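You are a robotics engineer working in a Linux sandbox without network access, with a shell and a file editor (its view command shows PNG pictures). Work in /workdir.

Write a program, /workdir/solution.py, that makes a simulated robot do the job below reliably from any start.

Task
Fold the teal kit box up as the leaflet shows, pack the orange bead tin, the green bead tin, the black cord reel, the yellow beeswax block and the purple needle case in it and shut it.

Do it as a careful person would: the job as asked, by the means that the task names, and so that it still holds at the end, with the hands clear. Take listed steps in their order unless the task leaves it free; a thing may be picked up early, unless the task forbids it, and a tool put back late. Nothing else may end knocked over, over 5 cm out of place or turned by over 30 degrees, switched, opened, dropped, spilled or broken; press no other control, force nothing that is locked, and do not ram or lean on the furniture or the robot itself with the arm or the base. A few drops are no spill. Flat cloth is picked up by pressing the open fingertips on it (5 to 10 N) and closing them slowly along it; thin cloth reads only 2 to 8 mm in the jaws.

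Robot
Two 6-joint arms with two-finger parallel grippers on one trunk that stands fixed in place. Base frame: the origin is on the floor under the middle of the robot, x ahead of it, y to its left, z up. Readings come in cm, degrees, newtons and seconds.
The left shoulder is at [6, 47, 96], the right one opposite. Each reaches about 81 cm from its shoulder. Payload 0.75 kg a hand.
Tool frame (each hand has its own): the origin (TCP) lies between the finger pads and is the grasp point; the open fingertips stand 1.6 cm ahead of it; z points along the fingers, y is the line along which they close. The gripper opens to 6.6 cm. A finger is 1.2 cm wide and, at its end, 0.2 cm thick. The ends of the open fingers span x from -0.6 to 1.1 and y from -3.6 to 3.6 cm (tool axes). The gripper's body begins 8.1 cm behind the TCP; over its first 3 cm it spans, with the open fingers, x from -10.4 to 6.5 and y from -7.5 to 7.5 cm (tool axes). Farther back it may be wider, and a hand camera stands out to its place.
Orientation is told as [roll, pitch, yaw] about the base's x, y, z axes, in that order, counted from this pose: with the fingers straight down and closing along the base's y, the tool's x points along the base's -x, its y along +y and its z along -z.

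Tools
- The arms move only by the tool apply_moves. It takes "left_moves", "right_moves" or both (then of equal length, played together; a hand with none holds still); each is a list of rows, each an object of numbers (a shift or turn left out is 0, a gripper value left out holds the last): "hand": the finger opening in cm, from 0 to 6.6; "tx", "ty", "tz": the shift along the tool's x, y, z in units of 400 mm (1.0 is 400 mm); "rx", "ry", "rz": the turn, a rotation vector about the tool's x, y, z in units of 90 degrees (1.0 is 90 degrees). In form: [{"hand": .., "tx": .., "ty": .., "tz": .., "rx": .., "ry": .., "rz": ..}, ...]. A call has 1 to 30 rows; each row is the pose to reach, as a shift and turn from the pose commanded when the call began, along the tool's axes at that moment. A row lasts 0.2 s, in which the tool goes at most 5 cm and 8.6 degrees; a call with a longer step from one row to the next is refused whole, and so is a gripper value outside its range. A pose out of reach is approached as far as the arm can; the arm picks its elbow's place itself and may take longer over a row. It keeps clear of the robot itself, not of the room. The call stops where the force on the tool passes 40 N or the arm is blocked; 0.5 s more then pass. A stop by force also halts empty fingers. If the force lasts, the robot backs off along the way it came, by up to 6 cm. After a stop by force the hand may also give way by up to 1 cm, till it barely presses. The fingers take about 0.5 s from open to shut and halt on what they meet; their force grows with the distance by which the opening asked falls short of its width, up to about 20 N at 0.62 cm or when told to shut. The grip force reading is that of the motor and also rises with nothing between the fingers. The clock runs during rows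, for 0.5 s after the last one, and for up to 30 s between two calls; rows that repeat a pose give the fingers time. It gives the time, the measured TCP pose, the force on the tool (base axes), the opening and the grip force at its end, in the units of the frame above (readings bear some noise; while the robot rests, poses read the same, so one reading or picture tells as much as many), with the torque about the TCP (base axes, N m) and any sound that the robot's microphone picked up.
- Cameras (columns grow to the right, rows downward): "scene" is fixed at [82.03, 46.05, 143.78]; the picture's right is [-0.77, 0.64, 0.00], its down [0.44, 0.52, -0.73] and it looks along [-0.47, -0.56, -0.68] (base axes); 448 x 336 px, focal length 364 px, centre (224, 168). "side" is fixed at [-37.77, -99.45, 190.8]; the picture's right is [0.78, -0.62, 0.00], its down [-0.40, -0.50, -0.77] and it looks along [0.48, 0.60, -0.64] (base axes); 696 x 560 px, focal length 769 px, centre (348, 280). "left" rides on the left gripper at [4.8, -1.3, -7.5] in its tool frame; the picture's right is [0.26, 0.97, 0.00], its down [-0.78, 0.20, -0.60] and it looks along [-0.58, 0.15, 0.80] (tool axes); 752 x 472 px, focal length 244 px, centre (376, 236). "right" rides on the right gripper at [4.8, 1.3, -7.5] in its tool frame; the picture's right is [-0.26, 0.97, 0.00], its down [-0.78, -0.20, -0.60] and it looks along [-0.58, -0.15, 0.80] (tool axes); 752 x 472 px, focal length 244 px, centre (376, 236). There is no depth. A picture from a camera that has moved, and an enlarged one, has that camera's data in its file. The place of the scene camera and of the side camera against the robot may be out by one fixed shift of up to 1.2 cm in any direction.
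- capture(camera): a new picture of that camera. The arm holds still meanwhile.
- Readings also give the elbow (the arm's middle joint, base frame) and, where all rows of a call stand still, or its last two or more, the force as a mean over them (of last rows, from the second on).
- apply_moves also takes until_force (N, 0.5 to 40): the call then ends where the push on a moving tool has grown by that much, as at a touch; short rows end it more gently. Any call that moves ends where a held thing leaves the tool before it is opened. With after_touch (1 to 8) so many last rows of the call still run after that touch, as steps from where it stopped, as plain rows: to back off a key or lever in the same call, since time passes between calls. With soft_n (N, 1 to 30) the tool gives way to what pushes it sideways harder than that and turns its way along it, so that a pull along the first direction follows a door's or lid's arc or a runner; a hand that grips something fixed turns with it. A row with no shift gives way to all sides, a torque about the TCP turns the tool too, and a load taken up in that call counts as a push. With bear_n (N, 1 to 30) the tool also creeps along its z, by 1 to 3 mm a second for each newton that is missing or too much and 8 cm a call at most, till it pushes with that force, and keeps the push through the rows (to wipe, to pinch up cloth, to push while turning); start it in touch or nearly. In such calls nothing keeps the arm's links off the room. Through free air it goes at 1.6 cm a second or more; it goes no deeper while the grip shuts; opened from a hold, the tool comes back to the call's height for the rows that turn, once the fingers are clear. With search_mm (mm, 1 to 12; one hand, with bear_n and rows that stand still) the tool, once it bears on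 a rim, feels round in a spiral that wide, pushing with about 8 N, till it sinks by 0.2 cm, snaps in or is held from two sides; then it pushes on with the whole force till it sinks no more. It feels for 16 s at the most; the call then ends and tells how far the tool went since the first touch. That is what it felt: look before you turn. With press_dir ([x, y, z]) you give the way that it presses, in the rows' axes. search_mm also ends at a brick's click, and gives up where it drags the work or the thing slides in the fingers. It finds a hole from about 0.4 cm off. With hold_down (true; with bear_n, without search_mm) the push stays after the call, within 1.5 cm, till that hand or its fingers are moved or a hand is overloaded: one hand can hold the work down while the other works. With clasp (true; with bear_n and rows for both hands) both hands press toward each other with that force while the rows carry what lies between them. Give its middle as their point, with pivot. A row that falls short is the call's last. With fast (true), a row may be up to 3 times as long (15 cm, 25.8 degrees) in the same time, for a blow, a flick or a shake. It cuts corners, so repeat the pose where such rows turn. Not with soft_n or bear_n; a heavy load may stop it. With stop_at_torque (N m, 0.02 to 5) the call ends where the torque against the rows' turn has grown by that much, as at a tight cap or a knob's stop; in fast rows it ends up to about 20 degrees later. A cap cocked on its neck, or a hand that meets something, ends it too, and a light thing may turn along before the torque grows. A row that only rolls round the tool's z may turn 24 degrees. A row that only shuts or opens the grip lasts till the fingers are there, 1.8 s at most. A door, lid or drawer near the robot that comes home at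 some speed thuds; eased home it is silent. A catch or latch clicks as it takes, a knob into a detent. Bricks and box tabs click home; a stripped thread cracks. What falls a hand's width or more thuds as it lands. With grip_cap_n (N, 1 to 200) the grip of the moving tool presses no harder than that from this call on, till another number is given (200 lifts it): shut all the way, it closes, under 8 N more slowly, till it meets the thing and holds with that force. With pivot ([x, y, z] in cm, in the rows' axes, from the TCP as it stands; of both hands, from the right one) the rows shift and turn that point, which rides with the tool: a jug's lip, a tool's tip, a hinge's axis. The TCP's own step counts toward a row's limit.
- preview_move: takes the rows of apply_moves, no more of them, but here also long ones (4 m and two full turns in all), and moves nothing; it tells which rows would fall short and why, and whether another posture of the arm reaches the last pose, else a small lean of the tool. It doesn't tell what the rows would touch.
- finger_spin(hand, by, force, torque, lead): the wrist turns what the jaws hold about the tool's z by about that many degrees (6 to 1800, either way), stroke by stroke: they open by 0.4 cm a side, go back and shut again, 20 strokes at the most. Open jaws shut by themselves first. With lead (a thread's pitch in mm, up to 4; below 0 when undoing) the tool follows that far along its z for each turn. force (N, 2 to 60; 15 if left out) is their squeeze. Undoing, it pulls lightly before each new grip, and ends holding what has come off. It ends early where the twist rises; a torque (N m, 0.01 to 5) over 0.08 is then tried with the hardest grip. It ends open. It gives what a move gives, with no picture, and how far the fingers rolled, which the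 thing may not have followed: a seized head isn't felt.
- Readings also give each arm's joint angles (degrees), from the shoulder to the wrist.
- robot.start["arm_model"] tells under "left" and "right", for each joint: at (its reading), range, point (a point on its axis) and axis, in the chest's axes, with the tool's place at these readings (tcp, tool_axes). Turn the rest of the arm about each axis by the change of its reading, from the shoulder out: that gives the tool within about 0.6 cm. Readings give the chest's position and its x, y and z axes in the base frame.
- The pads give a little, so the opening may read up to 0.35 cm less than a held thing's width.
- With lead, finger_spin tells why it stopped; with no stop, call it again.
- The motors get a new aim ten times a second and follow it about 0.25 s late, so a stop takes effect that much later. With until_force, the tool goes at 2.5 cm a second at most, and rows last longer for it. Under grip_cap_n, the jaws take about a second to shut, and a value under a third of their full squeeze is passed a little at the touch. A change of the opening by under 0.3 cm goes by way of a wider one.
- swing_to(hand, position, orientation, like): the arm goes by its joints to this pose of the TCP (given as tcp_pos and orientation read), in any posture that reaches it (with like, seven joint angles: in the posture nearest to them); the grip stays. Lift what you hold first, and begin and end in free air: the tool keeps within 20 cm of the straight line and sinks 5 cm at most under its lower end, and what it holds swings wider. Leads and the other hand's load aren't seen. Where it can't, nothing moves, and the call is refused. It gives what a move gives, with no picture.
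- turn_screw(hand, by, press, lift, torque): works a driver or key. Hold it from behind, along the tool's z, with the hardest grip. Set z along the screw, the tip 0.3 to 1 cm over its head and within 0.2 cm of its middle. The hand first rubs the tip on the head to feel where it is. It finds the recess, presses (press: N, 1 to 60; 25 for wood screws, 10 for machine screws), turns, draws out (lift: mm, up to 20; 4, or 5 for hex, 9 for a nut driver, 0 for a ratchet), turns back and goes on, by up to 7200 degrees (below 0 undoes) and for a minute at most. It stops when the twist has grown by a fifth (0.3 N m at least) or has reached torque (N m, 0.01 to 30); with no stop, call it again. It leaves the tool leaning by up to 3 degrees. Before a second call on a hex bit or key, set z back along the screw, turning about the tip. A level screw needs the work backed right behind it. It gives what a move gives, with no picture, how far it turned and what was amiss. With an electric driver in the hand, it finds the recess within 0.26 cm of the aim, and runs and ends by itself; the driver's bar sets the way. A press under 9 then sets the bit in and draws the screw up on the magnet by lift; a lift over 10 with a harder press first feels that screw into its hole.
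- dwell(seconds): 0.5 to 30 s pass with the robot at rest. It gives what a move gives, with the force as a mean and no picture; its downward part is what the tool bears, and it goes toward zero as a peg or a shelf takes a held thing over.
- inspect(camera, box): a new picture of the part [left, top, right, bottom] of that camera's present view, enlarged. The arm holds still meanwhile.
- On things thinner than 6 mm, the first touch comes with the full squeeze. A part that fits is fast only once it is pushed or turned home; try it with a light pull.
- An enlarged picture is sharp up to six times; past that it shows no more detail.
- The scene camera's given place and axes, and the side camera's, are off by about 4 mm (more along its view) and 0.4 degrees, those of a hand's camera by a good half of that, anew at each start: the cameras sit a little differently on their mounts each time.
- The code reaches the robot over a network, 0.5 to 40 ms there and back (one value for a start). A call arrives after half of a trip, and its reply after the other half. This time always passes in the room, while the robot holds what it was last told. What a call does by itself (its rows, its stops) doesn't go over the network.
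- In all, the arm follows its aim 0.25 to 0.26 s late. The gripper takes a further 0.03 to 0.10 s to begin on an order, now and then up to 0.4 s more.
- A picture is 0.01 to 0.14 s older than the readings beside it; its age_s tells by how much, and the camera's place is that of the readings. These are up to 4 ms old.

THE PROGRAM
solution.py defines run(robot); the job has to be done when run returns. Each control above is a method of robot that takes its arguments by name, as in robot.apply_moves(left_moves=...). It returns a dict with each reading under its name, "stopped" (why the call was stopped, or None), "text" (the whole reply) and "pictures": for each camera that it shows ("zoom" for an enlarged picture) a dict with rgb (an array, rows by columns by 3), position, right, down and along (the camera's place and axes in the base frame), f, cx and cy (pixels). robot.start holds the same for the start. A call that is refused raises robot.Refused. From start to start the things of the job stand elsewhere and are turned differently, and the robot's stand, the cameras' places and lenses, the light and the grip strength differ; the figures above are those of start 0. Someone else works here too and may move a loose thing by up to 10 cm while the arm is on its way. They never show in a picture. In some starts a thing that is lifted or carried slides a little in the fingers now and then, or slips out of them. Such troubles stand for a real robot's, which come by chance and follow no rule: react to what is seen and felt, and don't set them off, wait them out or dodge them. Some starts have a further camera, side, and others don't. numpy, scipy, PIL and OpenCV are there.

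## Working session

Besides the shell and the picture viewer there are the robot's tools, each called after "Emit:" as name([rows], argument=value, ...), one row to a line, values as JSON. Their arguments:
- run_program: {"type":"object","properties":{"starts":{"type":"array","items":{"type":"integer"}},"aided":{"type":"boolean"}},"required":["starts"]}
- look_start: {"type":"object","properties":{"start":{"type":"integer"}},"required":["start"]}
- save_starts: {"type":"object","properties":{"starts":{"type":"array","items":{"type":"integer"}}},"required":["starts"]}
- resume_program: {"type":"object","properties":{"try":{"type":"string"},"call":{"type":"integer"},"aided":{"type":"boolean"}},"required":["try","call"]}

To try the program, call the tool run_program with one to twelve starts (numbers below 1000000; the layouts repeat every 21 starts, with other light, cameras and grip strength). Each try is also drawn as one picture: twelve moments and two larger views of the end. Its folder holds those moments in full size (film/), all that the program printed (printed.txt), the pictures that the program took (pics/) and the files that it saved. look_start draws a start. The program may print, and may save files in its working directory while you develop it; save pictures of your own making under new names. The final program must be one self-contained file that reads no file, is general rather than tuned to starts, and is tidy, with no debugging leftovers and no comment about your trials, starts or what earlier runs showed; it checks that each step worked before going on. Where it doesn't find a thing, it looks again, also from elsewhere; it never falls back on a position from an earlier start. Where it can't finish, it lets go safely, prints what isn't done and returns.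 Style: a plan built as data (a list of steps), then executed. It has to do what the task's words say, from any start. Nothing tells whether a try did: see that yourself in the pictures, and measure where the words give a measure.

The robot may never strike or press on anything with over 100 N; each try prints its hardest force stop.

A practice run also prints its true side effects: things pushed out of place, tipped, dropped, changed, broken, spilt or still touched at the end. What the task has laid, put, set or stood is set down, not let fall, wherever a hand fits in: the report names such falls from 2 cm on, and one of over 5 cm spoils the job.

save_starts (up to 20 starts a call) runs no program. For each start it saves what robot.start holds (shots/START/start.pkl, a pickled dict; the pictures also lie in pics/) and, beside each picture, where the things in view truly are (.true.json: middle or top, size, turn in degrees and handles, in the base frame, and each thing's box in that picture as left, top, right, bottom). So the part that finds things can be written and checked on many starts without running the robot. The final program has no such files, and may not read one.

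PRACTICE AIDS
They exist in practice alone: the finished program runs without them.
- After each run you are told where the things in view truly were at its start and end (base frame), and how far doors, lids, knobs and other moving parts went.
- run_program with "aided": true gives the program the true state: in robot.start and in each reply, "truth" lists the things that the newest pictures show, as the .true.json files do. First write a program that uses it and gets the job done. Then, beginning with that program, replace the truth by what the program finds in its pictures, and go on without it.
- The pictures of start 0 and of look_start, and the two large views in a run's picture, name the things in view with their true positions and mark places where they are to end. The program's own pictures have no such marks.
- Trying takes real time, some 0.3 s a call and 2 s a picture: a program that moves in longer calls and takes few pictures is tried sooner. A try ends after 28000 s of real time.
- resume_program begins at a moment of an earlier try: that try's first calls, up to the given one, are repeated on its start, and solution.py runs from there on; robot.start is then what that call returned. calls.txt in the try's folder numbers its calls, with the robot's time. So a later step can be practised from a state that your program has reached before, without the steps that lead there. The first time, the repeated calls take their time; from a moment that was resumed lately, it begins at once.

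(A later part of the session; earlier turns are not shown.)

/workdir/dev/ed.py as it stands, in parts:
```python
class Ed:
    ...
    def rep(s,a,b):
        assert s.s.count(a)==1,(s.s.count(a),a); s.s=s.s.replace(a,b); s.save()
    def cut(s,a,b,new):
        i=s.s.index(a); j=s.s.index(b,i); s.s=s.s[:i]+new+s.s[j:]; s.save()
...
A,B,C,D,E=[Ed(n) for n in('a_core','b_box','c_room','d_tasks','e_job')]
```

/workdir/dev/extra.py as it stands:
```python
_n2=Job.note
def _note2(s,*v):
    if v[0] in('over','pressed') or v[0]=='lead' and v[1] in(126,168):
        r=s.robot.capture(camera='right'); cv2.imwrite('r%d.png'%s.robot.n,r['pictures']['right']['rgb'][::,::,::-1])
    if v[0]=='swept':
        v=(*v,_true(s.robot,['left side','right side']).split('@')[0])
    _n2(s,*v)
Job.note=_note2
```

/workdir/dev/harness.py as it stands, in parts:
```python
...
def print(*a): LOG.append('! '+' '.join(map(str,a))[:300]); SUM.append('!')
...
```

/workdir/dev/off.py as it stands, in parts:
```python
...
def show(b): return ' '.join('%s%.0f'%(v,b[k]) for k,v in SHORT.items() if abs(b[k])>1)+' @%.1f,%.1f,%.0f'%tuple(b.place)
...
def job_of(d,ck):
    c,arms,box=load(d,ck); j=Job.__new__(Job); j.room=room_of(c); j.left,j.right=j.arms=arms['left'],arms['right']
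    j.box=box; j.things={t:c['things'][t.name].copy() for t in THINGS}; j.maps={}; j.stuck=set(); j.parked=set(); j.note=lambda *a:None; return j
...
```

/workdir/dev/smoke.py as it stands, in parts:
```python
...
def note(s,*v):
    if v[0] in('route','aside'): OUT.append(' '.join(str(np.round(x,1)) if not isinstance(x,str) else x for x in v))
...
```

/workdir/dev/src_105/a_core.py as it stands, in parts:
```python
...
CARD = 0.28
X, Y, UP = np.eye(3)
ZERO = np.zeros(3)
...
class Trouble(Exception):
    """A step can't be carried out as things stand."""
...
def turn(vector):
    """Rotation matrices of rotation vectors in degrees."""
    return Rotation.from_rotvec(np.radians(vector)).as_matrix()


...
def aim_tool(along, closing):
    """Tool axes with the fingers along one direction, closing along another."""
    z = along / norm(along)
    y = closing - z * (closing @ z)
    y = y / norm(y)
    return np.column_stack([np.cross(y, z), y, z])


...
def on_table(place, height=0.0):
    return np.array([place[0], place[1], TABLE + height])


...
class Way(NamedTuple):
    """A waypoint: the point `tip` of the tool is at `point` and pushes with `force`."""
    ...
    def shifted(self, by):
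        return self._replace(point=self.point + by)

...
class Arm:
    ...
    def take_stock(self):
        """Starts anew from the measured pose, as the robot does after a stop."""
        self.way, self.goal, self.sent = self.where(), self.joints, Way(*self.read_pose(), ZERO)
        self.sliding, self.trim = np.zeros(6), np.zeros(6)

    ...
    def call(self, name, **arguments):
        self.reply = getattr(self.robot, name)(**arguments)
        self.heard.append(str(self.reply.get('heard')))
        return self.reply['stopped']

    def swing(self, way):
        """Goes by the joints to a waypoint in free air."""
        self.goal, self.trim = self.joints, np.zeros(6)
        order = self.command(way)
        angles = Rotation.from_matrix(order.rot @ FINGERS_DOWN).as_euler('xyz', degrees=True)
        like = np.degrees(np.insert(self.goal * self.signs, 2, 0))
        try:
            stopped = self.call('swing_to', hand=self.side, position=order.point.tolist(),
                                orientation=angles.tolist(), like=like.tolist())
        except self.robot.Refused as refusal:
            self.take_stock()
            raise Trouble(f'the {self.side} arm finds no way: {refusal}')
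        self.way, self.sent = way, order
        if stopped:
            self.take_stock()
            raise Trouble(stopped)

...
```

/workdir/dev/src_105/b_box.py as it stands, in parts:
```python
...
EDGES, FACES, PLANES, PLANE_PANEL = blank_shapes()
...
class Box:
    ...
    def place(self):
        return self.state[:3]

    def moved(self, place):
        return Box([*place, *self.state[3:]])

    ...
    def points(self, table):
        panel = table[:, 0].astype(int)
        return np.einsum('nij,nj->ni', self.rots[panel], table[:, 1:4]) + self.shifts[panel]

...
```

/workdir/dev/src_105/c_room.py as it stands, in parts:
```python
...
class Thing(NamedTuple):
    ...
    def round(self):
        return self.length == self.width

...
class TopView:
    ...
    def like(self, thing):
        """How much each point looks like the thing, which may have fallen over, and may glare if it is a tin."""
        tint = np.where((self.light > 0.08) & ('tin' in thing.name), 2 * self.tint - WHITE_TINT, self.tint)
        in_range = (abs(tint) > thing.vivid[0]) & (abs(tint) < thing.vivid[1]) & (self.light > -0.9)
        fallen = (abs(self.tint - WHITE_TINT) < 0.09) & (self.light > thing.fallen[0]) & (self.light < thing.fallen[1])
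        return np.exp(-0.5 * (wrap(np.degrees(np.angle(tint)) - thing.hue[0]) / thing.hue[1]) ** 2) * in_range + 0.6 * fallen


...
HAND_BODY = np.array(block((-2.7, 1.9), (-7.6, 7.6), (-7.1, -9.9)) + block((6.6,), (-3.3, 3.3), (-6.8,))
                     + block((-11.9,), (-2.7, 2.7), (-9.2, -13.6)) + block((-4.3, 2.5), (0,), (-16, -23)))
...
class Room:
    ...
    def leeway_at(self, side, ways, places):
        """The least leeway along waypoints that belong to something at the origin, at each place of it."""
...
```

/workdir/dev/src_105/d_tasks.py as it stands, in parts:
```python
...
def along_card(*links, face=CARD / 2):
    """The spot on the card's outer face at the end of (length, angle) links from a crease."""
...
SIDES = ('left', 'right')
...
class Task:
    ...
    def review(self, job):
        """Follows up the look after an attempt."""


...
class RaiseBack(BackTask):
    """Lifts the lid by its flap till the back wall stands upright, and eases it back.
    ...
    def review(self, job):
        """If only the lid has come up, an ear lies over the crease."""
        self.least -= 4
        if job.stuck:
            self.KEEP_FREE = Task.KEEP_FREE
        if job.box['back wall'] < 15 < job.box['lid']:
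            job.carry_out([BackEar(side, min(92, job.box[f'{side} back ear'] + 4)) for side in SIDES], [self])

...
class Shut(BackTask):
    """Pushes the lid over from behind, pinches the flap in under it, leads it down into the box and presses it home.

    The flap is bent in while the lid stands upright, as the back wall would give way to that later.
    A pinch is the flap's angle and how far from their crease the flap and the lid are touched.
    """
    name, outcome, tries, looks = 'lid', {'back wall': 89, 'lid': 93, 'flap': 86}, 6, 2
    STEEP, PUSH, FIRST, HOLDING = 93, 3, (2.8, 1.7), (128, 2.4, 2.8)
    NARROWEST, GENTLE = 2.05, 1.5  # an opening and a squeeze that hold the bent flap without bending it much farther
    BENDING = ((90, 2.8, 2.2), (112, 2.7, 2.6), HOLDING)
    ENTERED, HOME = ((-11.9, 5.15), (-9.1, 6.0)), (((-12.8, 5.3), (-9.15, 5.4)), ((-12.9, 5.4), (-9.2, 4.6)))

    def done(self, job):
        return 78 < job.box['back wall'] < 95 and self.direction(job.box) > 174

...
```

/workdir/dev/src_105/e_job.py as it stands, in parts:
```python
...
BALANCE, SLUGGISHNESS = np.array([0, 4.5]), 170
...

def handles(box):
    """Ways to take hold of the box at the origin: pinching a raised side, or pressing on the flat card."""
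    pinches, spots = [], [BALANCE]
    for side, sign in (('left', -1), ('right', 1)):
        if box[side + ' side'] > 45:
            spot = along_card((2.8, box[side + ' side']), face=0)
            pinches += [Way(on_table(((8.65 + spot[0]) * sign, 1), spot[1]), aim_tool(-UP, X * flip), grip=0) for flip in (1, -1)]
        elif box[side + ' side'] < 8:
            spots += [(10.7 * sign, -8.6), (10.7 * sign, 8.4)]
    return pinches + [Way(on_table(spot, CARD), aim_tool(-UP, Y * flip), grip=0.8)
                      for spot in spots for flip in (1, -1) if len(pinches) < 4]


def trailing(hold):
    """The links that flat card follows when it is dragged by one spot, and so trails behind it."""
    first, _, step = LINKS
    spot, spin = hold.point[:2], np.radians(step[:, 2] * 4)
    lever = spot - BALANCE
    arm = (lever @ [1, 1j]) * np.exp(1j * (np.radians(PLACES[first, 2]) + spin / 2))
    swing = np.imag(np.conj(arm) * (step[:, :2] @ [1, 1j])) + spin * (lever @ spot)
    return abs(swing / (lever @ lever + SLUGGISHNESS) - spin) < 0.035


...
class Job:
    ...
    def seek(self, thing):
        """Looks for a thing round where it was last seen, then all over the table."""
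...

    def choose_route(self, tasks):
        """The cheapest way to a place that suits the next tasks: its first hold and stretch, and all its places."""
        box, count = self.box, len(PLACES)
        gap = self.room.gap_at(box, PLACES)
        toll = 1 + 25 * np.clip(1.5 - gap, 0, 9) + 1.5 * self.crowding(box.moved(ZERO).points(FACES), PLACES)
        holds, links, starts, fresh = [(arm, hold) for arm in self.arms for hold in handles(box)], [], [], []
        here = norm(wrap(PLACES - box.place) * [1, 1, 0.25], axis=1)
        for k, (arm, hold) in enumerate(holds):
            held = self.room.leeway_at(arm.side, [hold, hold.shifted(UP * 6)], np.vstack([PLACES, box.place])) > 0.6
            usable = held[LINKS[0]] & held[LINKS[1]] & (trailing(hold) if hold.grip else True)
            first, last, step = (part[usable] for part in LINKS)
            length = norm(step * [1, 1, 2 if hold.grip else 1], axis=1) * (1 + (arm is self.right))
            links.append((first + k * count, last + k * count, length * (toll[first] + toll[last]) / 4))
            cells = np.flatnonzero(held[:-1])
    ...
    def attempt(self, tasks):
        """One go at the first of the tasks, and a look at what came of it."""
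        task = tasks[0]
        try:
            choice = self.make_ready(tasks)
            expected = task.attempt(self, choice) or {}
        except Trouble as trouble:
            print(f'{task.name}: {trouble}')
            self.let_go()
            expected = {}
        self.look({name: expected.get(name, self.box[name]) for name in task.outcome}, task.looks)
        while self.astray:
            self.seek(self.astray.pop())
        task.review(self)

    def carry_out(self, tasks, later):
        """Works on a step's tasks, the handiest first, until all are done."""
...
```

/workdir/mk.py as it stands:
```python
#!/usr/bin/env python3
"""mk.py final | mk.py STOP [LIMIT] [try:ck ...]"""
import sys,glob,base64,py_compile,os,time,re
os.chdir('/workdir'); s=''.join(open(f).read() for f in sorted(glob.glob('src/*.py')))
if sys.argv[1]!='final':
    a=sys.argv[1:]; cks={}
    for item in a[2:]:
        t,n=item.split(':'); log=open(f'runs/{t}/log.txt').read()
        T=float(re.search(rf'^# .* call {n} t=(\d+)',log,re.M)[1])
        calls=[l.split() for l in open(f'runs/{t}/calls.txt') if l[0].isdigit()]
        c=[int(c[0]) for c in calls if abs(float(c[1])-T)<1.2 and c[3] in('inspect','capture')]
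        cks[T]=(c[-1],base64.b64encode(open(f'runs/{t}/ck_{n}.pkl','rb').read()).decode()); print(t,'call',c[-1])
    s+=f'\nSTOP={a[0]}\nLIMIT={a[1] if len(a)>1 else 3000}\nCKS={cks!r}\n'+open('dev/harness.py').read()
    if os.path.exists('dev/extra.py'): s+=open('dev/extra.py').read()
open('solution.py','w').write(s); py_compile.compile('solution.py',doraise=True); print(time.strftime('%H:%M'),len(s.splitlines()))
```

```bash
cd /workdir; cat > /tmp/e.py <<'EOF'
from ed import *
E.cut('def handles(box):','def trailing(hold):','''def side_pinches(box, lean):
    """Ways to pinch a raised side of the box at the origin, with the hand leaning along it."""
    spots = {sign: along_card((2.8, box[side + ' side']), face=0) for side, sign in zip(SIDES, (-1, 1)) if box[side + ' side'] > 45}
    return [Way(on_table(((8.65 + spot[0]) * sign, 1), spot[1]), turn(X * lean) @ aim_tool(-UP, X * flip), grip=0)
            for sign, spot in spots.items() for flip in (1, -1)]


def handles(box):
    """Upright ways to take hold of the box at the origin: pinching a raised side, or pressing on the flat card."""
    pinches = side_pinches(box, 0)
    spots = [BALANCE] + [(10.7 * sign, y) for side, sign in zip(SIDES, (-1, 1)) if box[side + ' side'] < 8 for y in (-8.6, 8.4)]
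    return pinches + [Way(on_table(spot, CARD), aim_tool(-UP, Y * flip), grip=0.8)
                      for spot in spots for flip in (1, -1) if len(pinches) < 4]


''')
E.rep('''    def choose_route(self, tasks):
''','''    def holds(self):
        """Each arm's handles on the box, and leaning pinches too where those are barely in reach."""
        def leeway(arm, hold):
            return self.room.leeway_at(arm.side, [hold, hold.shifted(UP * 6)], self.box.place[None])[0]

        holds, card = [(arm, hold) for arm in self.arms for hold in handles(self.box)], KDTree(self.box.moved(ZERO).points(FACES))
        if max(leeway(*each) for each in holds) > 1.5:
            return holds
        return holds + [(arm, hold) for arm in self.arms for lean in (-22, 22) for hold in side_pinches(self.box, lean)
                        if leeway(arm, hold) > 0.6 and card.query(hold.tcp + HAND_BODY @ hold.rot.T)[0].min() > 2.5]

    def choose_route(self, tasks):
''')
E.rep("holds, links, starts, fresh = [(arm, hold) for arm in self.arms for hold in handles(box)], [], [], []","holds, links, starts, fresh = self.holds(), [], [], []")
E.rep('''            self.seek(self.astray.pop())
        task.review(self)
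''','''            self.seek(self.astray.pop())
        task.review(self)
        print(f'Worked on the {task.name}' + ''.join(f'; {name} at {self.box[name]:.0f} degrees' for name in task.outcome) + '.')
''')
E.rep("print(f'{task.name}: {trouble}')","print(f'Broke off work on the {task.name}: {trouble}.')")
E.rep('''    except Trouble as trouble:
        print(f'Stopped''','''    except Exception as trouble:  # whatever it is, the hands have to let go
        print(f'Stopped''')
A.rep('''        self.reply = getattr(self.robot, name)(**arguments)
        self.heard''','''        try:
            self.reply = getattr(self.robot, name)(**arguments)
        except self.robot.Refused as refusal:
            self.grip = np.inf
            self.take_stock()
            raise Trouble(f'the {self.side} arm finds no way ({refusal})') from refusal
        self.heard''')
A.rep('''        try:
            stopped = self.call('swing_to', hand=self.side, position=order.point.tolist(),
                                orientation=angles.tolist(), like=like.tolist())
        except self.robot.Refused as refusal:
            self.take_stock()
            raise Trouble(f'the {self.side} arm finds no way: {refusal}')
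''','''        stopped = self.call('swing_to', hand=self.side, position=order.point.tolist(), orientation=angles.tolist(), like=like.tolist())
''')
D.rep("{'back wall': 89, 'lid': 93, 'flap': 86}, 6, 2","{'back wall': 89, 'lid': 93, 'flap': 86}, 5, 2")
EOF
cat dev/ed.py; PYTHONPATH=dev python3 /tmp/e.py; sed -n '/^def side_pinches/,/^def trailing/p' src/e_job.py
cat > /tmp/r.py <<'EOF'
exec(open('/workdir/dev/off.py').read())
for d,ck,t in (('runs/105_start61',510,RaiseBack()),('runs/105_start68',716,Shut())):
    j=job_of(d,ck); j.held_at=[]; print(show(j.box), len(j.holds())); t0=time.time()
    arm,hold,stretch,route=j.choose_route([t,Shut()]); print(arm.side,hold.point,hold.rot[:,2].round(2),stretch[[0,-1]],route[-1],time.time()-t0)
EOF
python3 /tmp/r.py; cat dev/harness.py | head -70
```

```text
class Ed:
    def __init__(s,name): s.p='/workdir/src/'+name+'.py'; s.s=open(s.p).read()
    def rep(s,a,b):
        assert s.s.count(a)==1,(s.s.count(a),a); s.s=s.s.replace(a,b); s.save()
    def cut(s,a,b,new):
        i=s.s.index(a); j=s.s.index(b,i); s.s=s.s[:i]+new+s.s[j:]; s.save()
    def save(s): open(s.p,'w').write(s.s)
A,B,C,D,E=[Ed(n) for n in('a_core','b_box','c_room','d_tasks','e_job')]
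def side_pinches(box, lean):
    """Ways to pinch a raised side of the box at the origin, with the hand leaning along it."""
    spots = {sign: along_card((2.8, box[side + ' side']), face=0) for side, sign in zip(SIDES, (-1, 1)) if box[side + ' side'] > 45}
    return [Way(on_table(((8.65 + spot[0]) * sign, 1), spot[1]), turn(X * lean) @ aim_tool(-UP, X * flip), grip=0)
            for sign, spot in spots.items() for flip in (1, -1)]


def handles(box):
    """Upright ways to take hold of the box at the origin: pinching a raised side, or pressing on the flat card."""
    pinches = side_pinches(box, 0)
    spots = [BALANCE] + [(10.7 * sign, y) for side, sign in zip(SIDES, (-1, 1)) if box[side + ' side'] < 8 for y in (-8.6, 8.4)]
    return pinches + [Way(on_table(spot, CARD), aim_tool(-UP, Y * flip), grip=0.8)
                      for spot in spots for flip in (1, -1) if len(pinches) < 4]


def trailing(hold):
FW90 WT83 IW96 FL68 LS90 LF90 LB102 LW95 RS90 RF90 RB103 RW100 @54.0,7.6,27 10
left [-8.6744343   1.         76.93989338] [ 0.   -0.37 -0.93] [[ 54.   8.  30.]
 [ 36.  14. -10.]] [ 36.  14. -10.] 1.8125262260437012
FW90 WT83 IW96 BW35 FL56 LS90 LF90 LB92 LW99 RS90 RF90 RB103 RW97 @31.3,3.0,-27 12
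left [-8.6744343   1.         76.93989338] [ 0.   -0.37 -0.93] [[ 32.   2. -30.]
 [ 34.  16.   0.]] [34. 16.  0.] 1.8474373817443848


# ---- development harness
import time as _time, pickle as _pickle, base64 as _b64, traceback as _tb, zlib as _zlib
SHORT=dict(zip(NAMES[1:],'FW WT IW BW LID FL LS LF LB LW RS RF RB RW'.split()))
def _f(v):
    if isinstance(v,np.ndarray): return str(np.round(v,2).tolist()).replace(' ','')
    return '%.2f'%v if isinstance(v,(float,np.floating)) else str(v)
class Spy:
    def __init__(s,r): s.r,s.start,s.Refused,s.n,s.T,s.t,s.pics=r,r.start,r.Refused,CALL0[0],{},r.start.get('time',0),0; s.eat(r.start)
    def eat(s,rep):
        s.t=rep.get('time',s.t)
        for t in rep.get('truth',[]): s.T[t['name'].replace('teal kit box ','').replace('lid wing','wing').replace('lid flap','flap')]=t
    def __getattr__(s,name):
        def f(**k):
            s.n+=1; rep=getattr(s.r,name)(**k); s.eat(rep)
            if rep.get('stopped'): LOG.append('  STOP '+rep['stopped'][:130])
            LOG.extend('  SHORT '+k[:5]+str(v)[:110] for k,v in rep.items() if 'out of reach' in k)
            if rep.get('heard'): LOG.append('  heard '+str(rep['heard']))
            return rep
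        return f
LOG=[]; CALL0=[0]
def _true(spy,names=None):
    T=spy.T
    if 'teal kit box' not in T: return ''
    b=T['teal kit box']; return ' '.join('%s%.0f'%(v,T[k]['now']) for k,v in SHORT.items() if k in T and (k in names if names else abs(T[k]['now'])>1))+' @%.1f,%.1f,%.0f t%.0f'%(*b['centre'][:2],b['yaw'],b['tilt'])
def _note(s,*v):
    a=s.active; names=list(getattr(s,'cur',Task).outcome)
    if names and names[0] in('wall top','front wall'): names=['front wall','wall top','inner wall']
    if names and names[0] in('back wall',): names=['back wall','lid','flap']
    LOG.append('  %d %s w%.2f g%.0f F%.0f/%.0f | %s'%(s.robot.n,' '.join(map(_f,v)),a.width,a.squeeze,a.reply[a.side+'_contact_force'][2],a.reply[('left','right')[a.side=='left']+'_contact_force'][2],_true(s.robot,names or ['x'])))
    open('log.txt','w').write('\n'.join(LOG))
Job.note=_note
def _state(job,plan):
    return dict(err=[a.errors for a in job.arms],box=job.box.state,things={t.name:p for t,p in job.things.items()},parked=job.parked,rightmost=job.room.rightmost,
        clutter=_zlib.compress(np.packbits(job.room.to_clutter==0).tobytes()),edge=job.room.far_edge[0].astype(np.float16),table=job.room.table.astype(np.float16),step=len(plan),mount=[a.mount for a in job.arms],sent=[tuple(a.sent) for a in job.arms])
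def _restore(job,plan,c):
    for a,e,m,sent in zip(job.arms,c['err'],c['mount'],c['sent']): a.errors=e; a.mount=m; a.take_stock(); a.sent=Way(*sent)
    job.box=Box(c['box']); job.things={t:c['things'][t.name] for t in THINGS}; job.parked=c['parked']; job.room.rightmost=c['rightmost']
    m=np.unpackbits(np.frombuffer(_zlib.decompress(c['clutter']),np.uint8))[:MAP_SHAPE[0]*MAP_SHAPE[1]].reshape(MAP_SHAPE)>0
    job.room.to_clutter=ndimage.distance_transform_edt(~m)*MAP_CELL; job.room.far_edge=np.tile(c['edge'].astype(float),(MAP_SHAPE[0],1)); job.room.table=c['table'].astype(float); job.room.usable=job.room.to_clutter>1.5
    del plan[:len(plan)-c['step']]
_attempt=Job.attempt
def _att(job,tasks):
    job.cur=tasks[0]; LOG.append('# %s call %d t=%.0f'%(tasks[0].name,job.robot.n,job.robot.t))
    open('ck_%d.pkl'%job.robot.n,'wb').write(_pickle.dumps(_state(job,job.plan)))
    try: _attempt(job,tasks)
    finally:
        LOG.append('= est '+' '.join('%s%.0f'%(v,job.box[k]) for k,v in SHORT.items() if abs(job.box[k])>1)+' @%.1f,%.1f,%.0f'%tuple(job.box.place)); LOG.append('= tru '+_true(job.robot))
        SUM.append(SHORT.get(tasks[0].name,tasks[0].name.split()[0])+('%.0f'%job.box[tasks[0].name] if tasks[0].name in SHORT else '+' if tasks[0].done(job) else '-')); job.note('end')
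    if _time.time()-T0>LIMIT: raise Trouble('dev time limit')
Job.attempt=_att
SUM=[]; T0=_time.time()
def print(*a): LOG.append('! '+' '.join(map(str,a))[:300]); SUM.append('!')
def run(robot):
    import builtins
    CK=None
    if robot.start.get('time',0)>5:
        CALL0[0],CK=CKS[min(CKS,key=lambda T:abs(T-robot.start['time']))]
        c=_pickle.loads(_b64.b64decode(CK)); robot.start['pictures']={s:dict(position=ZERO,right=X,down=Y,along=UP) for s in SHOULDER}
    job,plan=Job(Spy(robot)),make_plan(); job.plan=plan
    try:
        if CK: _restore(job,plan,c)
        else:
            job.survey(); T=job.robot.T
            LOG.append('survey '+_f(job.box.place)+' '+_true(job.robot)+' '+' '.join(_f(p[:2]-T[t.name]['centre'][:2]) for t,p in job.things.items() if t.name in T))
            cv2.imwrite('map.png',(np.exp(TopView(job.views,MAP_POINTS,job.room.bare(job.box)).light)*120*(1+0*MAP_POINTS[...,0])+100*(job.room.to_clutter==0))[::-1,::-1].clip(0,255).astype(np.uint8))
        while plan and len(make_plan())-len(plan)<STOP:
            job.carry_out(plan[0][1],[t for _,ts in plan[1:] for t in ts]); plan.pop(0)
        open('ck_%d.pkl'%job.robot.n,'wb').write(_pickle.dumps(_state(job,plan))); LOG.append('# fin call %d t=%.0f'%(job.robot.n,job.robot.t))
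```

```bash
cd /workdir; cat src/b_box.py
```

```text
# ---------------------------------------------------------------- the box model

def rectangle(half, near, far):
    return [(-half, near), (half, near), (half, far), (-half, far)]


def blank_panels():
    """name: (parent, a point of the crease, the direction away from it, outlines) in the flat blank."""
    tabs = [[(s * 3.05, -15.5), (s * 3.25, -15.8), (s * 6.45, -15.8), (s * 6.6, -15.5)] for s in (1, -1)]
    panels = {
        'base': (None, (0, 0), (0, 1), [rectangle(8.65, -6.4, 6.4)]),
        'front wall': ('base', (0, -6.4), (0, -1), [rectangle(8.8, -10.7, -6.4)]),
        'wall top': ('front wall', (0, -10.7), (0, -1), [rectangle(8.43, -11.35, -10.7)]),
        'inner wall': ('wall top', (0, -11.35), (0, -1),
                       [[(-8.15, -15.5), (8.15, -15.5), (8.42, -11.35), (-8.42, -11.35)]] + tabs),
        'back wall': ('base', (0, 6.4), (0, 1), [rectangle(8.75, 6.4, 10.75)]),
        'lid': ('back wall', (0, 10.75), (0, 1), [rectangle(8.2, 10.75, 22.55)]),
        'flap': ('lid', (0, 22.55), (0, 1), [[(-7.8, 22.55), (7.8, 22.55), (6.6, 26.15), (-6.6, 26.15)]]),
    }
    for name, s in (('left', -1), ('right', 1)):
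        for part, parent, point, away, outline in (
                ('side', 'base', (8.65, 0), (1, 0), [(8.65, -6.1), (13, -6.1), (13, 6.15), (8.65, 6.15)]),
                ('front ear', name + ' side', (10.8, -6.1), (0, -1),
                 [(8.95, -6.1), (8.95, -11.65), (11.85, -11.65), (12.85, -9.7), (12.85, -6.1)]),
                ('back ear', name + ' side', (10.8, 6.15), (0, 1),
                 [(8.95, 6.15), (8.95, 11.2), (11.8, 11.2), (12.85, 9.25), (12.85, 6.15)]),
                ('wing', 'lid', (8.2, 18), (1, 0),
                 [(8.2, 11.45), (9.4, 11.9), (10.3, 12.95), (11.75, 15.35), (11.75, 20.65), (8.2, 21.95)])):
            mirror = np.array([s, 1])
            panels[f'{name} {part}'] = (parent, mirror * point, mirror * away, [mirror * outline])
    return panels


PANELS = blank_panels()
NAMES = list(PANELS)
SLOT = {name: i + 2 for i, name in enumerate(NAMES) if i}  # a state is x, y, yaw and the creases' angles
STATE = len(NAMES) + 2


def blank_shapes():
    """Points along the card's edges, points on its faces, and the planes that bound each piece.

    A plane is its normal, its offset and whether it is teal, as the faces and the creases are.
    """
    edges, faces, planes, owners = [], [], [], []
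    for i, (name, (_, _, _, outlines)) in enumerate(PANELS.items()):
        creases = [(point, away) for other, (parent, point, away, _) in PANELS.items() if parent and name in (other, parent)]
        for outline in outlines:
            corners = np.array(outline, float)
            bounds = [(0, 0, 1, CARD, 1), (0, 0, -1, 0, 1)]
            for a, b in zip(corners, np.roll(corners, -1, 0)):
                length = norm(b - a)
                along = (b - a) / length
                out = np.array([along[1], -along[0]])
                out *= np.sign(out @ (a - corners.mean(0)))
                bounds.append((*out, 0, out @ a, any(norm((np.array([a, b]) - point) @ away) < 0.01 for point, away in creases)))
                if length > 1:
                    edges += [(i, *(a + along * t), z, *along, 0) for z in (0, CARD)
                              for t in np.linspace(0.3, length - 0.3, int(length / 0.55))]
            grid = np.mgrid[-12.6:13:1.4, -15.1:26:1.4].reshape(2, -1).T
            inside = np.all([grid @ bound[:2] < bound[3] for bound in bounds[2:]], 0)
            faces += [(i, *point, CARD / 2) for point in grid[inside]]
            planes.append(bounds + bounds[-1:] * (8 - len(bounds)))
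            owners.append(i)
    return np.array(edges), np.array(faces), np.array(planes), np.array(owners)


def carried_by():
    """Entry [i, j] tells whether panel i turns with crease j."""
    table = np.eye(len(NAMES), dtype=bool)
    for i, name in enumerate(NAMES[1:], 1):
        table[i] |= table[NAMES.index(PANELS[name][0])]
    return table


EDGES, FACES, PLANES, PLANE_PANEL = blank_shapes()
EDGE_PANEL = EDGES[:, 0].astype(int)
CARRIED = carried_by()


class Box:
    """The box in one state: where each panel, crease and edge lies."""

    def __init__(self, state):
        self.state = np.array(state, float)
        self.origin, self.axes = on_table(self.state), turn(UP * self.state[2])
        rots, shifts, pivots, hinges = [self.axes], [self.origin], [self.origin], [UP]
        for name in NAMES[1:]:
            parent, point, away, _ = PANELS[name]
            rot, shift = rots[NAMES.index(parent)], shifts[NAMES.index(parent)]
            point = np.array([*point, CARD / 2])
            pivots.append(shift + rot @ point)
            hinges.append(rot @ [away[1], -away[0], 0])
            rots.append(turn(hinges[-1] * self[name]) @ rot)
            shifts.append(pivots[-1] - rots[-1] @ point)
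        self.rots, self.shifts, self.pivots, self.hinges = map(np.array, (rots, shifts, pivots, hinges))

    def __getitem__(self, name):
        return self.state[SLOT[name]]

    def folded(self, angles):
        state = self.state.copy()
        for name, angle in angles.items():
            state[SLOT[name]] = angle
        return Box(state)

    @property
    def place(self):
        return self.state[:3]

    def moved(self, place):
        return Box([*place, *self.state[3:]])

    def at(self, x, y, z=0.0):
        return self.origin + self.axes @ [x, y, z]

    def points(self, table):
        panel = table[:, 0].astype(int)
        return np.einsum('nij,nj->ni', self.rots[panel], table[:, 1:4]) + self.shifts[panel]

    def shows_face(self, eye, rays):
        """Which rays meet a teal face first, rather than a brown edge or nothing."""
        normals = np.einsum('pij,pkj->kpi', self.rots[PLANE_PANEL], PLANES[..., :3])
        depth = PLANES[..., 3].T + np.sum(normals * (self.shifts[PLANE_PANEL] - eye), 2)
        slope = normals.astype(np.float32) @ rays.T.astype(np.float32) + np.float32(1e-9)
        reach = depth.astype(np.float32)[..., None] / slope
        entries = np.where(slope < 0, reach, np.float32(0))
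        entry, leave = entries.max(0), np.where(slope > 0, reach, np.float32(1e6)).min(0)
        hit = np.where((entry < leave) & (entry > 0), entry, np.inf)
        teal = (entries * PLANES[..., 4].T[..., None].astype(np.float32)).max(0) == entry
        return np.where(teal, hit, np.inf).min(0) < np.minimum(hit.min(0) + 1e-4, 1e5)


# ---------------------------------------------------------------- seeing the box

FINGER_OUTLINES = (np.array([(-9, 128), (90, 148), (303, 151), (304, 190), (186, 414), (120, 480), (-9, 480)]),
                   np.array([(456, 192), (615, 273), (760, 297), (760, 480), (495, 480), (481, 440), (439, 215)]))
HAND_LENS = 244.0, np.array([376.0, 236.0])
CAMERA_WOBBLE = np.array([0.03] * 3 + [0.0015] * 3)
ARM_DOUBT = np.array([0.04, 0.03, 0.03, 0.07, 0.07, 0.07, 0.2, 0.2, 0.25, 0.005, 0.005, 0.005])


def finger_outlines(side):
    """The open fingers' outlines in a hand camera, as slopes of the rays."""
    return [(outline - HAND_LENS[1]) / HAND_LENS[0] * [1 if side == 'left' else -1, 1] for outline in FINGER_OUTLINES]


class View:
    """A picture, and the camera's pose as far as the arm's errors are known."""

    def __init__(self, picture, arm=None):
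        self.arm, self.f, self.centre = arm, picture['f'], np.array([picture['cx'], picture['cy']]) - 0.5
        self.rgb = cv2.GaussianBlur(picture['rgb'].astype(np.float32), (0, 0), 0.8)
        self.teal = self.rgb[..., 1:].mean(2) - self.rgb[..., 0]
        self.clear = np.ones(self.teal.shape, np.float32)
        self.eye, self.axes, self.wobble = np.array(picture['position']), camera_axes(picture), np.zeros(6)
        if arm:
            cv2.fillPoly(self.clear, [np.int32(o * self.f + self.centre) for o in finger_outlines(arm.side)], 0)
            rot = self.axes @ arm.mount[1].T
            self.joints = inverse(arm.side, self.eye - rot @ arm.mount[0], rot)[0]
            self.pose_camera()
        is_teal = self.teal > 0.22 * self.rgb[..., 1] + 2
        self.card = np.where(is_teal, 1, np.where(self.rgb.max(2) < 60, 0, -1)).astype(np.float32) * self.clear

    def pose_camera(self):
        arm = self.arm
        tcp, self.tool, self.pivots, self.hinges = forward(arm.side, self.joints + arm.errors[:6])
        self.eye = tcp + self.tool @ (arm.mount[0] + arm.errors[6:9] + self.wobble[:3])
        self.axes = self.tool @ turn(np.degrees(arm.errors[9:] + self.wobble[3:])) @ arm.mount[1]

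    def project(self, points):
        local = (points - self.eye) @ self.axes
        depth = np.maximum(local[..., 2], 0.1)
        return self.centre + self.f * local[..., :2] / depth[..., None], depth

    def rays(self, pixels):
        return np.concatenate([(pixels - self.centre) / self.f, np.ones_like(pixels[..., :1])], -1) @ self.axes.T

    @staticmethod
    def sample(image, pixels):
        return cv2.remap(image, np.clip(pixels, -9, 9999).astype(np.float32), None, cv2.INTER_LINEAR)

    def colours(self, points):
        """The colours at a grid of points; not a number where they can't be seen."""
        pixels, depth = self.project(points)
        seen = (self.sample(self.clear, pixels) > 0.99) & (depth > 5)
        return np.where(seen[..., None], self.sample(self.rgb, pixels) + 8, np.nan)

    def match(self, box, radius, chosen=slice(None)):
        """Looks for the card's visible edges within a distance of where the model has them."""
        index = np.arange(len(EDGES))[chosen]
        points = box.points(EDGES[index])
        pixels, depth = self.project(points)
        along = self.project(points + 0.1 * np.einsum('nij,nj->ni', box.rots[EDGE_PANEL[index]], EDGES[index, 4:]))[0] - pixels
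        length = norm(along, axis=1) + 1e-9
        across = along[:, ::-1] * [1, -1] / length[:, None]
        keep = (depth > 4) & (length * depth > 0.035 * self.f) & (self.sample(self.clear, pixels[None])[0] > 0.99)
        index, pixels, depth, across = index[keep], pixels[keep], depth[keep], across[keep]
        faces = box.shows_face(self.eye, self.rays(np.concatenate([pixels - 0.7 * across, pixels + 0.7 * across])))
        sign = faces[:len(index)].astype(int) - faces[len(index):]
        index, pixels, depth, across = (a[sign != 0] for a in (index, pixels, depth, across * sign[:, None]))
        if not len(index):
            return Matches(self, index, pixels, across, np.zeros(0, bool))
        span = max(2.0, radius * self.f / np.median(depth))
        steps = np.arange(-np.ceil(span) - 2, np.ceil(span) + 2.1, 0.5)
        line = pixels[:, None] + across[:, None] * steps[:, None]
        teal, clear = self.sample(self.teal, line), self.sample(self.clear, line) > 0.99
        drop = teal[:, :-4] - teal[:, 4:]
        inner = np.pad(teal, ((0, 0), (2, 2)), 'edge')
        inner, outer = inner[:, :-8], inner[:, 8:]
        real = (inner > 8) & (inner - outer > 0.6 * (inner + 12)) & clear[:, :-4] & clear[:, 4:]
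        peak = real[:, 1:-1] & (drop[:, 1:-1] >= drop[:, :-2]) & (drop[:, 1:-1] > drop[:, 2:])
        best = np.where(peak, abs(steps[3:-3]), np.inf).argmin(1)
        rows = np.arange(len(index))
        before, top, after = (drop[rows, best + k] for k in range(3))
        offset = steps[3:-3][best] + 0.25 * (before - after) / np.minimum(before - 2 * top + after, -1e-6)
        return Matches(self, index, pixels + across * offset[:, None], across, peak[rows, best])


class Matches(NamedTuple):
    """Edge points that a view should show, where they were seen, and which were found at all."""
    view: View
    index: np.ndarray
    pixels: np.ndarray
    across: np.ndarray
    found: np.ndarray

    def misfit(self, box):
        """Distances of the found edges from the model's, and their slopes by state and by arm error."""
        view, index, across = self.view, self.index[self.found], self.across[self.found]
        points = box.points(EDGES[index])
        pixels, depth = view.project(points)
        error = np.sum((pixels - self.pixels[self.found]) * across, 1) * depth / view.f
        normal = np.column_stack([across, -np.sum(across * (pixels - view.centre), 1) / view.f]) @ view.axes.T

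        def by_turn(pivots, hinges):
            return np.cross(points, normal) @ hinges.T - normal @ np.cross(hinges, pivots).T

        by_state = np.radians(by_turn(box.pivots, box.hinges)) * CARRIED[EDGE_PANEL[index]]
        by_arm = [by_turn(view.pivots, view.hinges), normal @ view.tool, by_turn(view.eye[None], view.tool.T)]
        return error, np.column_stack([normal[:, :2], by_state]), -np.column_stack(by_arm)


def adjust(box, matches, prior, doubt, scale, wobble=CAMERA_WOBBLE, arms=(), rounds=3):
    """Robust least squares over the box's state, each view's wobble and, if given, the arms' errors."""
    first_view = STATE + 12 * len(arms)
    sigma = np.concatenate([doubt, *[ARM_DOUBT] * len(arms), *[wobble] * len(matches)])
    for _ in range(rounds):
        now = np.concatenate([box.state - prior, *[arm.errors for arm in arms], *[m.view.wobble for m in matches]])
        information, pull = np.diag(sigma ** -2.0), now / sigma ** 2
        for k, match in enumerate(matches):
            error, by_state, by_arm = match.misfit(box)
            slopes = np.zeros((len(error), len(sigma)))
            slopes[:, :STATE], slopes[:, first_view + 6 * k:first_view + 6 * k + 6] = by_state, by_arm[:, 6:]
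            if match.view.arm in arms:
                first = STATE + 12 * arms.index(match.view.arm)
                slopes[:, first:first + 12] = by_arm
            weighted = slopes.T / (1 + (error / scale) ** 2) / max(0.12, scale) ** 2
            information += weighted @ slopes
            pull += weighted @ error
        change = -np.linalg.solve(information, pull)
        box = Box(box.state + change[:STATE])
        for k, arm in enumerate(arms):
            arm.errors = arm.errors + change[STATE + 12 * k:STATE + 12 * k + 12]
        for k, match in enumerate(matches):
            match.view.wobble = match.view.wobble + change[first_view + 6 * k:first_view + 6 * k + 6]
            match.view.pose_camera()
    return box, np.sqrt(np.diag(np.linalg.inv(information)))[:STATE]


def refine(box, views, prior, doubt, radii=(1.6, 0.8, 0.4, 0.2), **options):
    """Draws the model onto the edges in the pictures, from coarse to fine."""
    for radius in radii:
        box, spread = adjust(box, [view.match(box, radius) for view in views], prior, doubt, radius / 3, **options)
    return box, spread


def agreement(box, views, radius=0.13, chosen=slice(None)):
    """For each panel, how many edge points are found, and how many should be."""
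    matches = [view.match(box, radius, chosen) for view in views]
    panels = np.concatenate([EDGE_PANEL[m.index] for m in matches])
    found = np.concatenate([m.found for m in matches])
    return np.bincount(panels, found, len(NAMES)), np.bincount(panels, None, len(NAMES))


def merit(box, views, radius=0.13, chosen=slice(None)):
    found, due = agreement(box, views, radius, chosen)
    return found.sum() - 0.4 * due.sum()


def search(box, views, span, yaw_span=180, count=3):
    """Places near the box's where its shape best covers the teal in the pictures."""
    shape = box.moved((0, 0, 0)).points(FACES)

    def scan(points, middle, reach, step, yaws):
        shifts = np.mgrid[-reach:reach + 0.1:step, -reach:reach + 0.1:step, 0:1].reshape(3, -1).T + [*middle, 0]
        results = []
        for yaw in yaws:
            spots = points @ turn(UP * yaw).T + shifts[:, None]
            cover = sum(view.sample(view.card, view.project(spots)[0]).sum(1) for view in views)
            results.append((cover.max(), *shifts[cover.argmax(), :2], wrap(yaw)))
        return sorted(results, reverse=True)

    rough = []
    for _, *place in scan(shape[::3], box.state[:2], span, 2.0, box.state[2] + np.arange(-yaw_span, yaw_span + 1, 10.0)):
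        if len(rough) < count and all(abs(wrap(place[2] - other[2])) > 25 for other in rough):
            rough.append(place)
    return [box.moved(scan(shape, place[:2], 2.1, 0.7, place[2] + np.arange(-9, 10, 3.0))[0][1:]) for place in rough]


def guess_creases(box, views, names, doubt):
    """Tries other angles for some creases and keeps the state that fits best."""
    chosen = CARRIED[EDGE_PANEL][:, [NAMES.index(name) for name in names]].any(1) & (np.arange(len(EDGES)) % 2 == 0)
    ticks = np.arange(0, 111, (5, 11, 18)[min(len(names), 3) - 1])
    trials = [box.folded(dict(zip(names, angles)))
              for angles in np.stack(np.meshgrid(*[ticks] * len(names)), -1).reshape(-1, len(names))]
    trials.sort(key=lambda trial: -merit(trial, views, 0.15 + 0.15 * len(names), chosen))
    fits = [refine(trial, views, trial.state, doubt, (0.6, 0.3, 0.2))[0] for trial in trials[:len(names) + 1]]
    best = max(fits, key=lambda fit: merit(fit, views))
    gain = agreement(best, views)[0].sum() - agreement(box, views)[0].sum()
    return best if gain > 2 and merit(best, views) > merit(box, views) else box


def fit_box(box, views, doubt):
    """The state that fits the pictures, its spread, and the share of due edges that were found."""
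    prior = box.state
    fits = [refine(box, views, prior, doubt, radii)[0] for radii in ((1.6, 0.8, 0.4, 0.2), (0.5, 0.3, 0.2))]
    box = max(fits, key=lambda fit: merit(fit, views))
    groups = [['left side'], ['right side'], ['front wall', 'wall top', 'inner wall'], ['back wall', 'lid']]
    groups += [[name] for name in NAMES if name.endswith(('ear', 'wing', 'flap'))]
    for group in groups:
        found, due = agreement(box, views)
        names = [name for name in group if doubt[SLOT[name]] > 5]
        panels = [NAMES.index(name) for name in group]
        if names and any(found[i] < 0.6 * due[i] + 1 for i in panels if NAMES[i] != 'wall top'):
            box = guess_creases(box, views, names, doubt)
    box, spread = refine(box, views, box.state, doubt, (0.2,))
    found, due = agreement(box, views)
    return box, spread, found.sum() / max(due.sum(), 60)
```

```bash
cd /workdir; python3 - <<'EOF'
s=open('mk.py').read()
s=s.replace("if sys.argv[1]!='final':","""if sys.argv[1]=='final':
    s=s.replace('''    def note(self, *values):
        pass

''','')
    s=re.sub(r'^ *(job|self)\\.note\\(.*\\n','',s,flags=re.M); s=re.sub(r'^ *self\\.active = .*\\n','',s,flags=re.M)
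    assert 'note(' not in s and '.active' not in s
else:""")
open('mk.py','w').write(s)
EOF
./mk.py final; cat > dev/lint.py <<'EOF'
import ast,re,collections
src=open('/workdir/solution.py').read(); tree=ast.parse(src)
words=collections.Counter(re.findall(r'[A-Za-z_]\w*',re.sub(r'""".*?"""','',src,flags=re.S)))
for n in ast.walk(tree):
    if isinstance(n,(ast.FunctionDef,ast.ClassDef)) and words[n.name]<2: print('unused def',n.name)
    if isinstance(n,ast.FunctionDef):
        st={x.id for x in ast.walk(n) if isinstance(x,ast.Name) and isinstance(x.ctx,ast.Store)}|{a.arg for a in n.args.args}
        ld={x.id for x in ast.walk(n) if isinstance(x,ast.Name) and isinstance(x.ctx,ast.Load)}
        u=st-ld-{'_','self'}
        if u: print(n.name,u)
    if isinstance(n,ast.Name) and isinstance(n.ctx,ast.Store) and words[n.id]<2: print('once',n.id)
    if isinstance(n,ast.Attribute) and isinstance(n.ctx,ast.Store) and words[n.attr]<2: print('attr once',n.attr)
    if isinstance(n,ast.alias) and words[n.asname or n.name]<2: print('import',n.name)
print('longest',max(map(len,src.splitlines())))
EOF
python3 dev/lint.py; cat dev/smoke.py | head -40; cp -r src dev/src_106
```

```text
13:31 2271
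unused def run
unused def __getitem__
course {'box', 'choice'}
review {'job'}
take_hold {'job'}
longest 146
"""smoke.py ck.pkl... : kinematic mock, every task succeeds"""
import sys,glob,pickle,zlib,time,traceback
exec(''.join(open(f).read() for f in sorted(glob.glob('/workdir/src/*.py'))))
START=pickle.load(open('/workdir/shots/0/start.pkl','rb'))
def _b(x,y,z): return np.mgrid[x[0]:x[1]:7j,y[0]:y[1]:11j,z[0]:z[1]:7j].reshape(3,-1).T
HP=np.concatenate([_b((-2.7,1.9),(-7.6,7.6),(-9.9,-7.1)),_b((1.9,6.6),(-3.3,3.3),(-10,-6.8)),_b((-11.9,-2.7),(-2.7,2.7),(-13.6,-9.2)),_b((-4.3,2.5),(-3.5,3.5),(-23,-9.9)),_b((-1,1),(-4,4),(-7,1.6))])
class Mock:
    class Refused(Exception): pass
    def __init__(s):
        s.start=START; s.rep={k:v for k,v in START.items() if k!='pictures'}; s.rep['stopped']=None; s.n=0; s.t=0; s.held=0.2
        s.pose={h:(np.array(START[h+'_tcp_pos']),Rotation.from_euler('xyz',START[h+'_orientation'],degrees=True).as_matrix()@FINGERS_DOWN) for h in SHOULDER}
    def out(s):
        s.n+=1
        for h,(p,R) in s.pose.items(): s.rep[h+'_tcp_pos']=p.tolist(); s.rep[h+'_orientation']=Rotation.from_matrix(R@FINGERS_DOWN).as_euler('xyz',degrees=True).tolist()
        return dict(s.rep)
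    def swing_to(s,hand,position,orientation,like):
        s.pose[hand]=np.array(position),Rotation.from_euler('xyz',orientation,degrees=True).as_matrix()@FINGERS_DOWN; s.t+=2; return s.out()
    def dwell(s,seconds): s.t+=seconds; return s.out()
    def apply_moves(s,**k):
        for h in SHOULDER:
            rows=k.get(h+'_moves')
            if rows:
                assert len(rows)<=30; p,R=s.pose[h]; s.t+=.5+.2*len(rows)
                for r in rows:
                    assert np.isfinite(list(r.values())).all()
                    s.pose[h]=p+R@[r['tx'],r['ty'],r['tz']]*40,R@turn(np.array([r['rx'],r['ry'],r['rz']])*90)
                    if 'hand' in r: s.rep[h+'_gripper_width']=r['hand'] or (6 if k.get('bear_n') else s.held); s.rep[h+'_gripper_force']=10; s.rep['heard']='click'
                    room=J.room.leeway(h,*s.pose[h])[0]
                    if isinstance(J.cur,SteadiedTask):
                        a,b=[p_+HP@R_.T for p_,R_ in s.pose.values()]; d=KDTree(a).query(b)[0].min(); GAP[J.cur.name]=round(min(GAP.get(J.cur.name,99),float(d)),1)
                    if room<WORST.get(J.cur.name,(9,))[0]: WORST[J.cur.name]=(round(float(room),1),h)
        return s.out()
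def look(s,expected=None,arm=None):
    s.box=s.box.folded({**(expected or {})}); s.robot.t+=4
    lo=Lookouts(s.left,s.room,s.box,[s.box.origin],(30,37),(0,17,32)); s.visit(lo,-lo.effort-lo.sights[:,2]); s.left.move(s.left.way.opened(WIDE))
Job.look=look; Job.shoot=lambda s,a,p=None:None; Job.spot=lambda s,t,v,k=0:list(t)
measure_thing=lambda thing,view,near,bare:(setattr(J.robot,'held',thing.width),J.things[thing].copy())[1]
def note(s,*v):
    if v[0] in('route','aside'): OUT.append(' '.join(str(np.round(x,1)) if not isinstance(x,str) else x for x in v))
Job.note=note; FrontTask.PRESS=BackTask.PRESS=0.01
```

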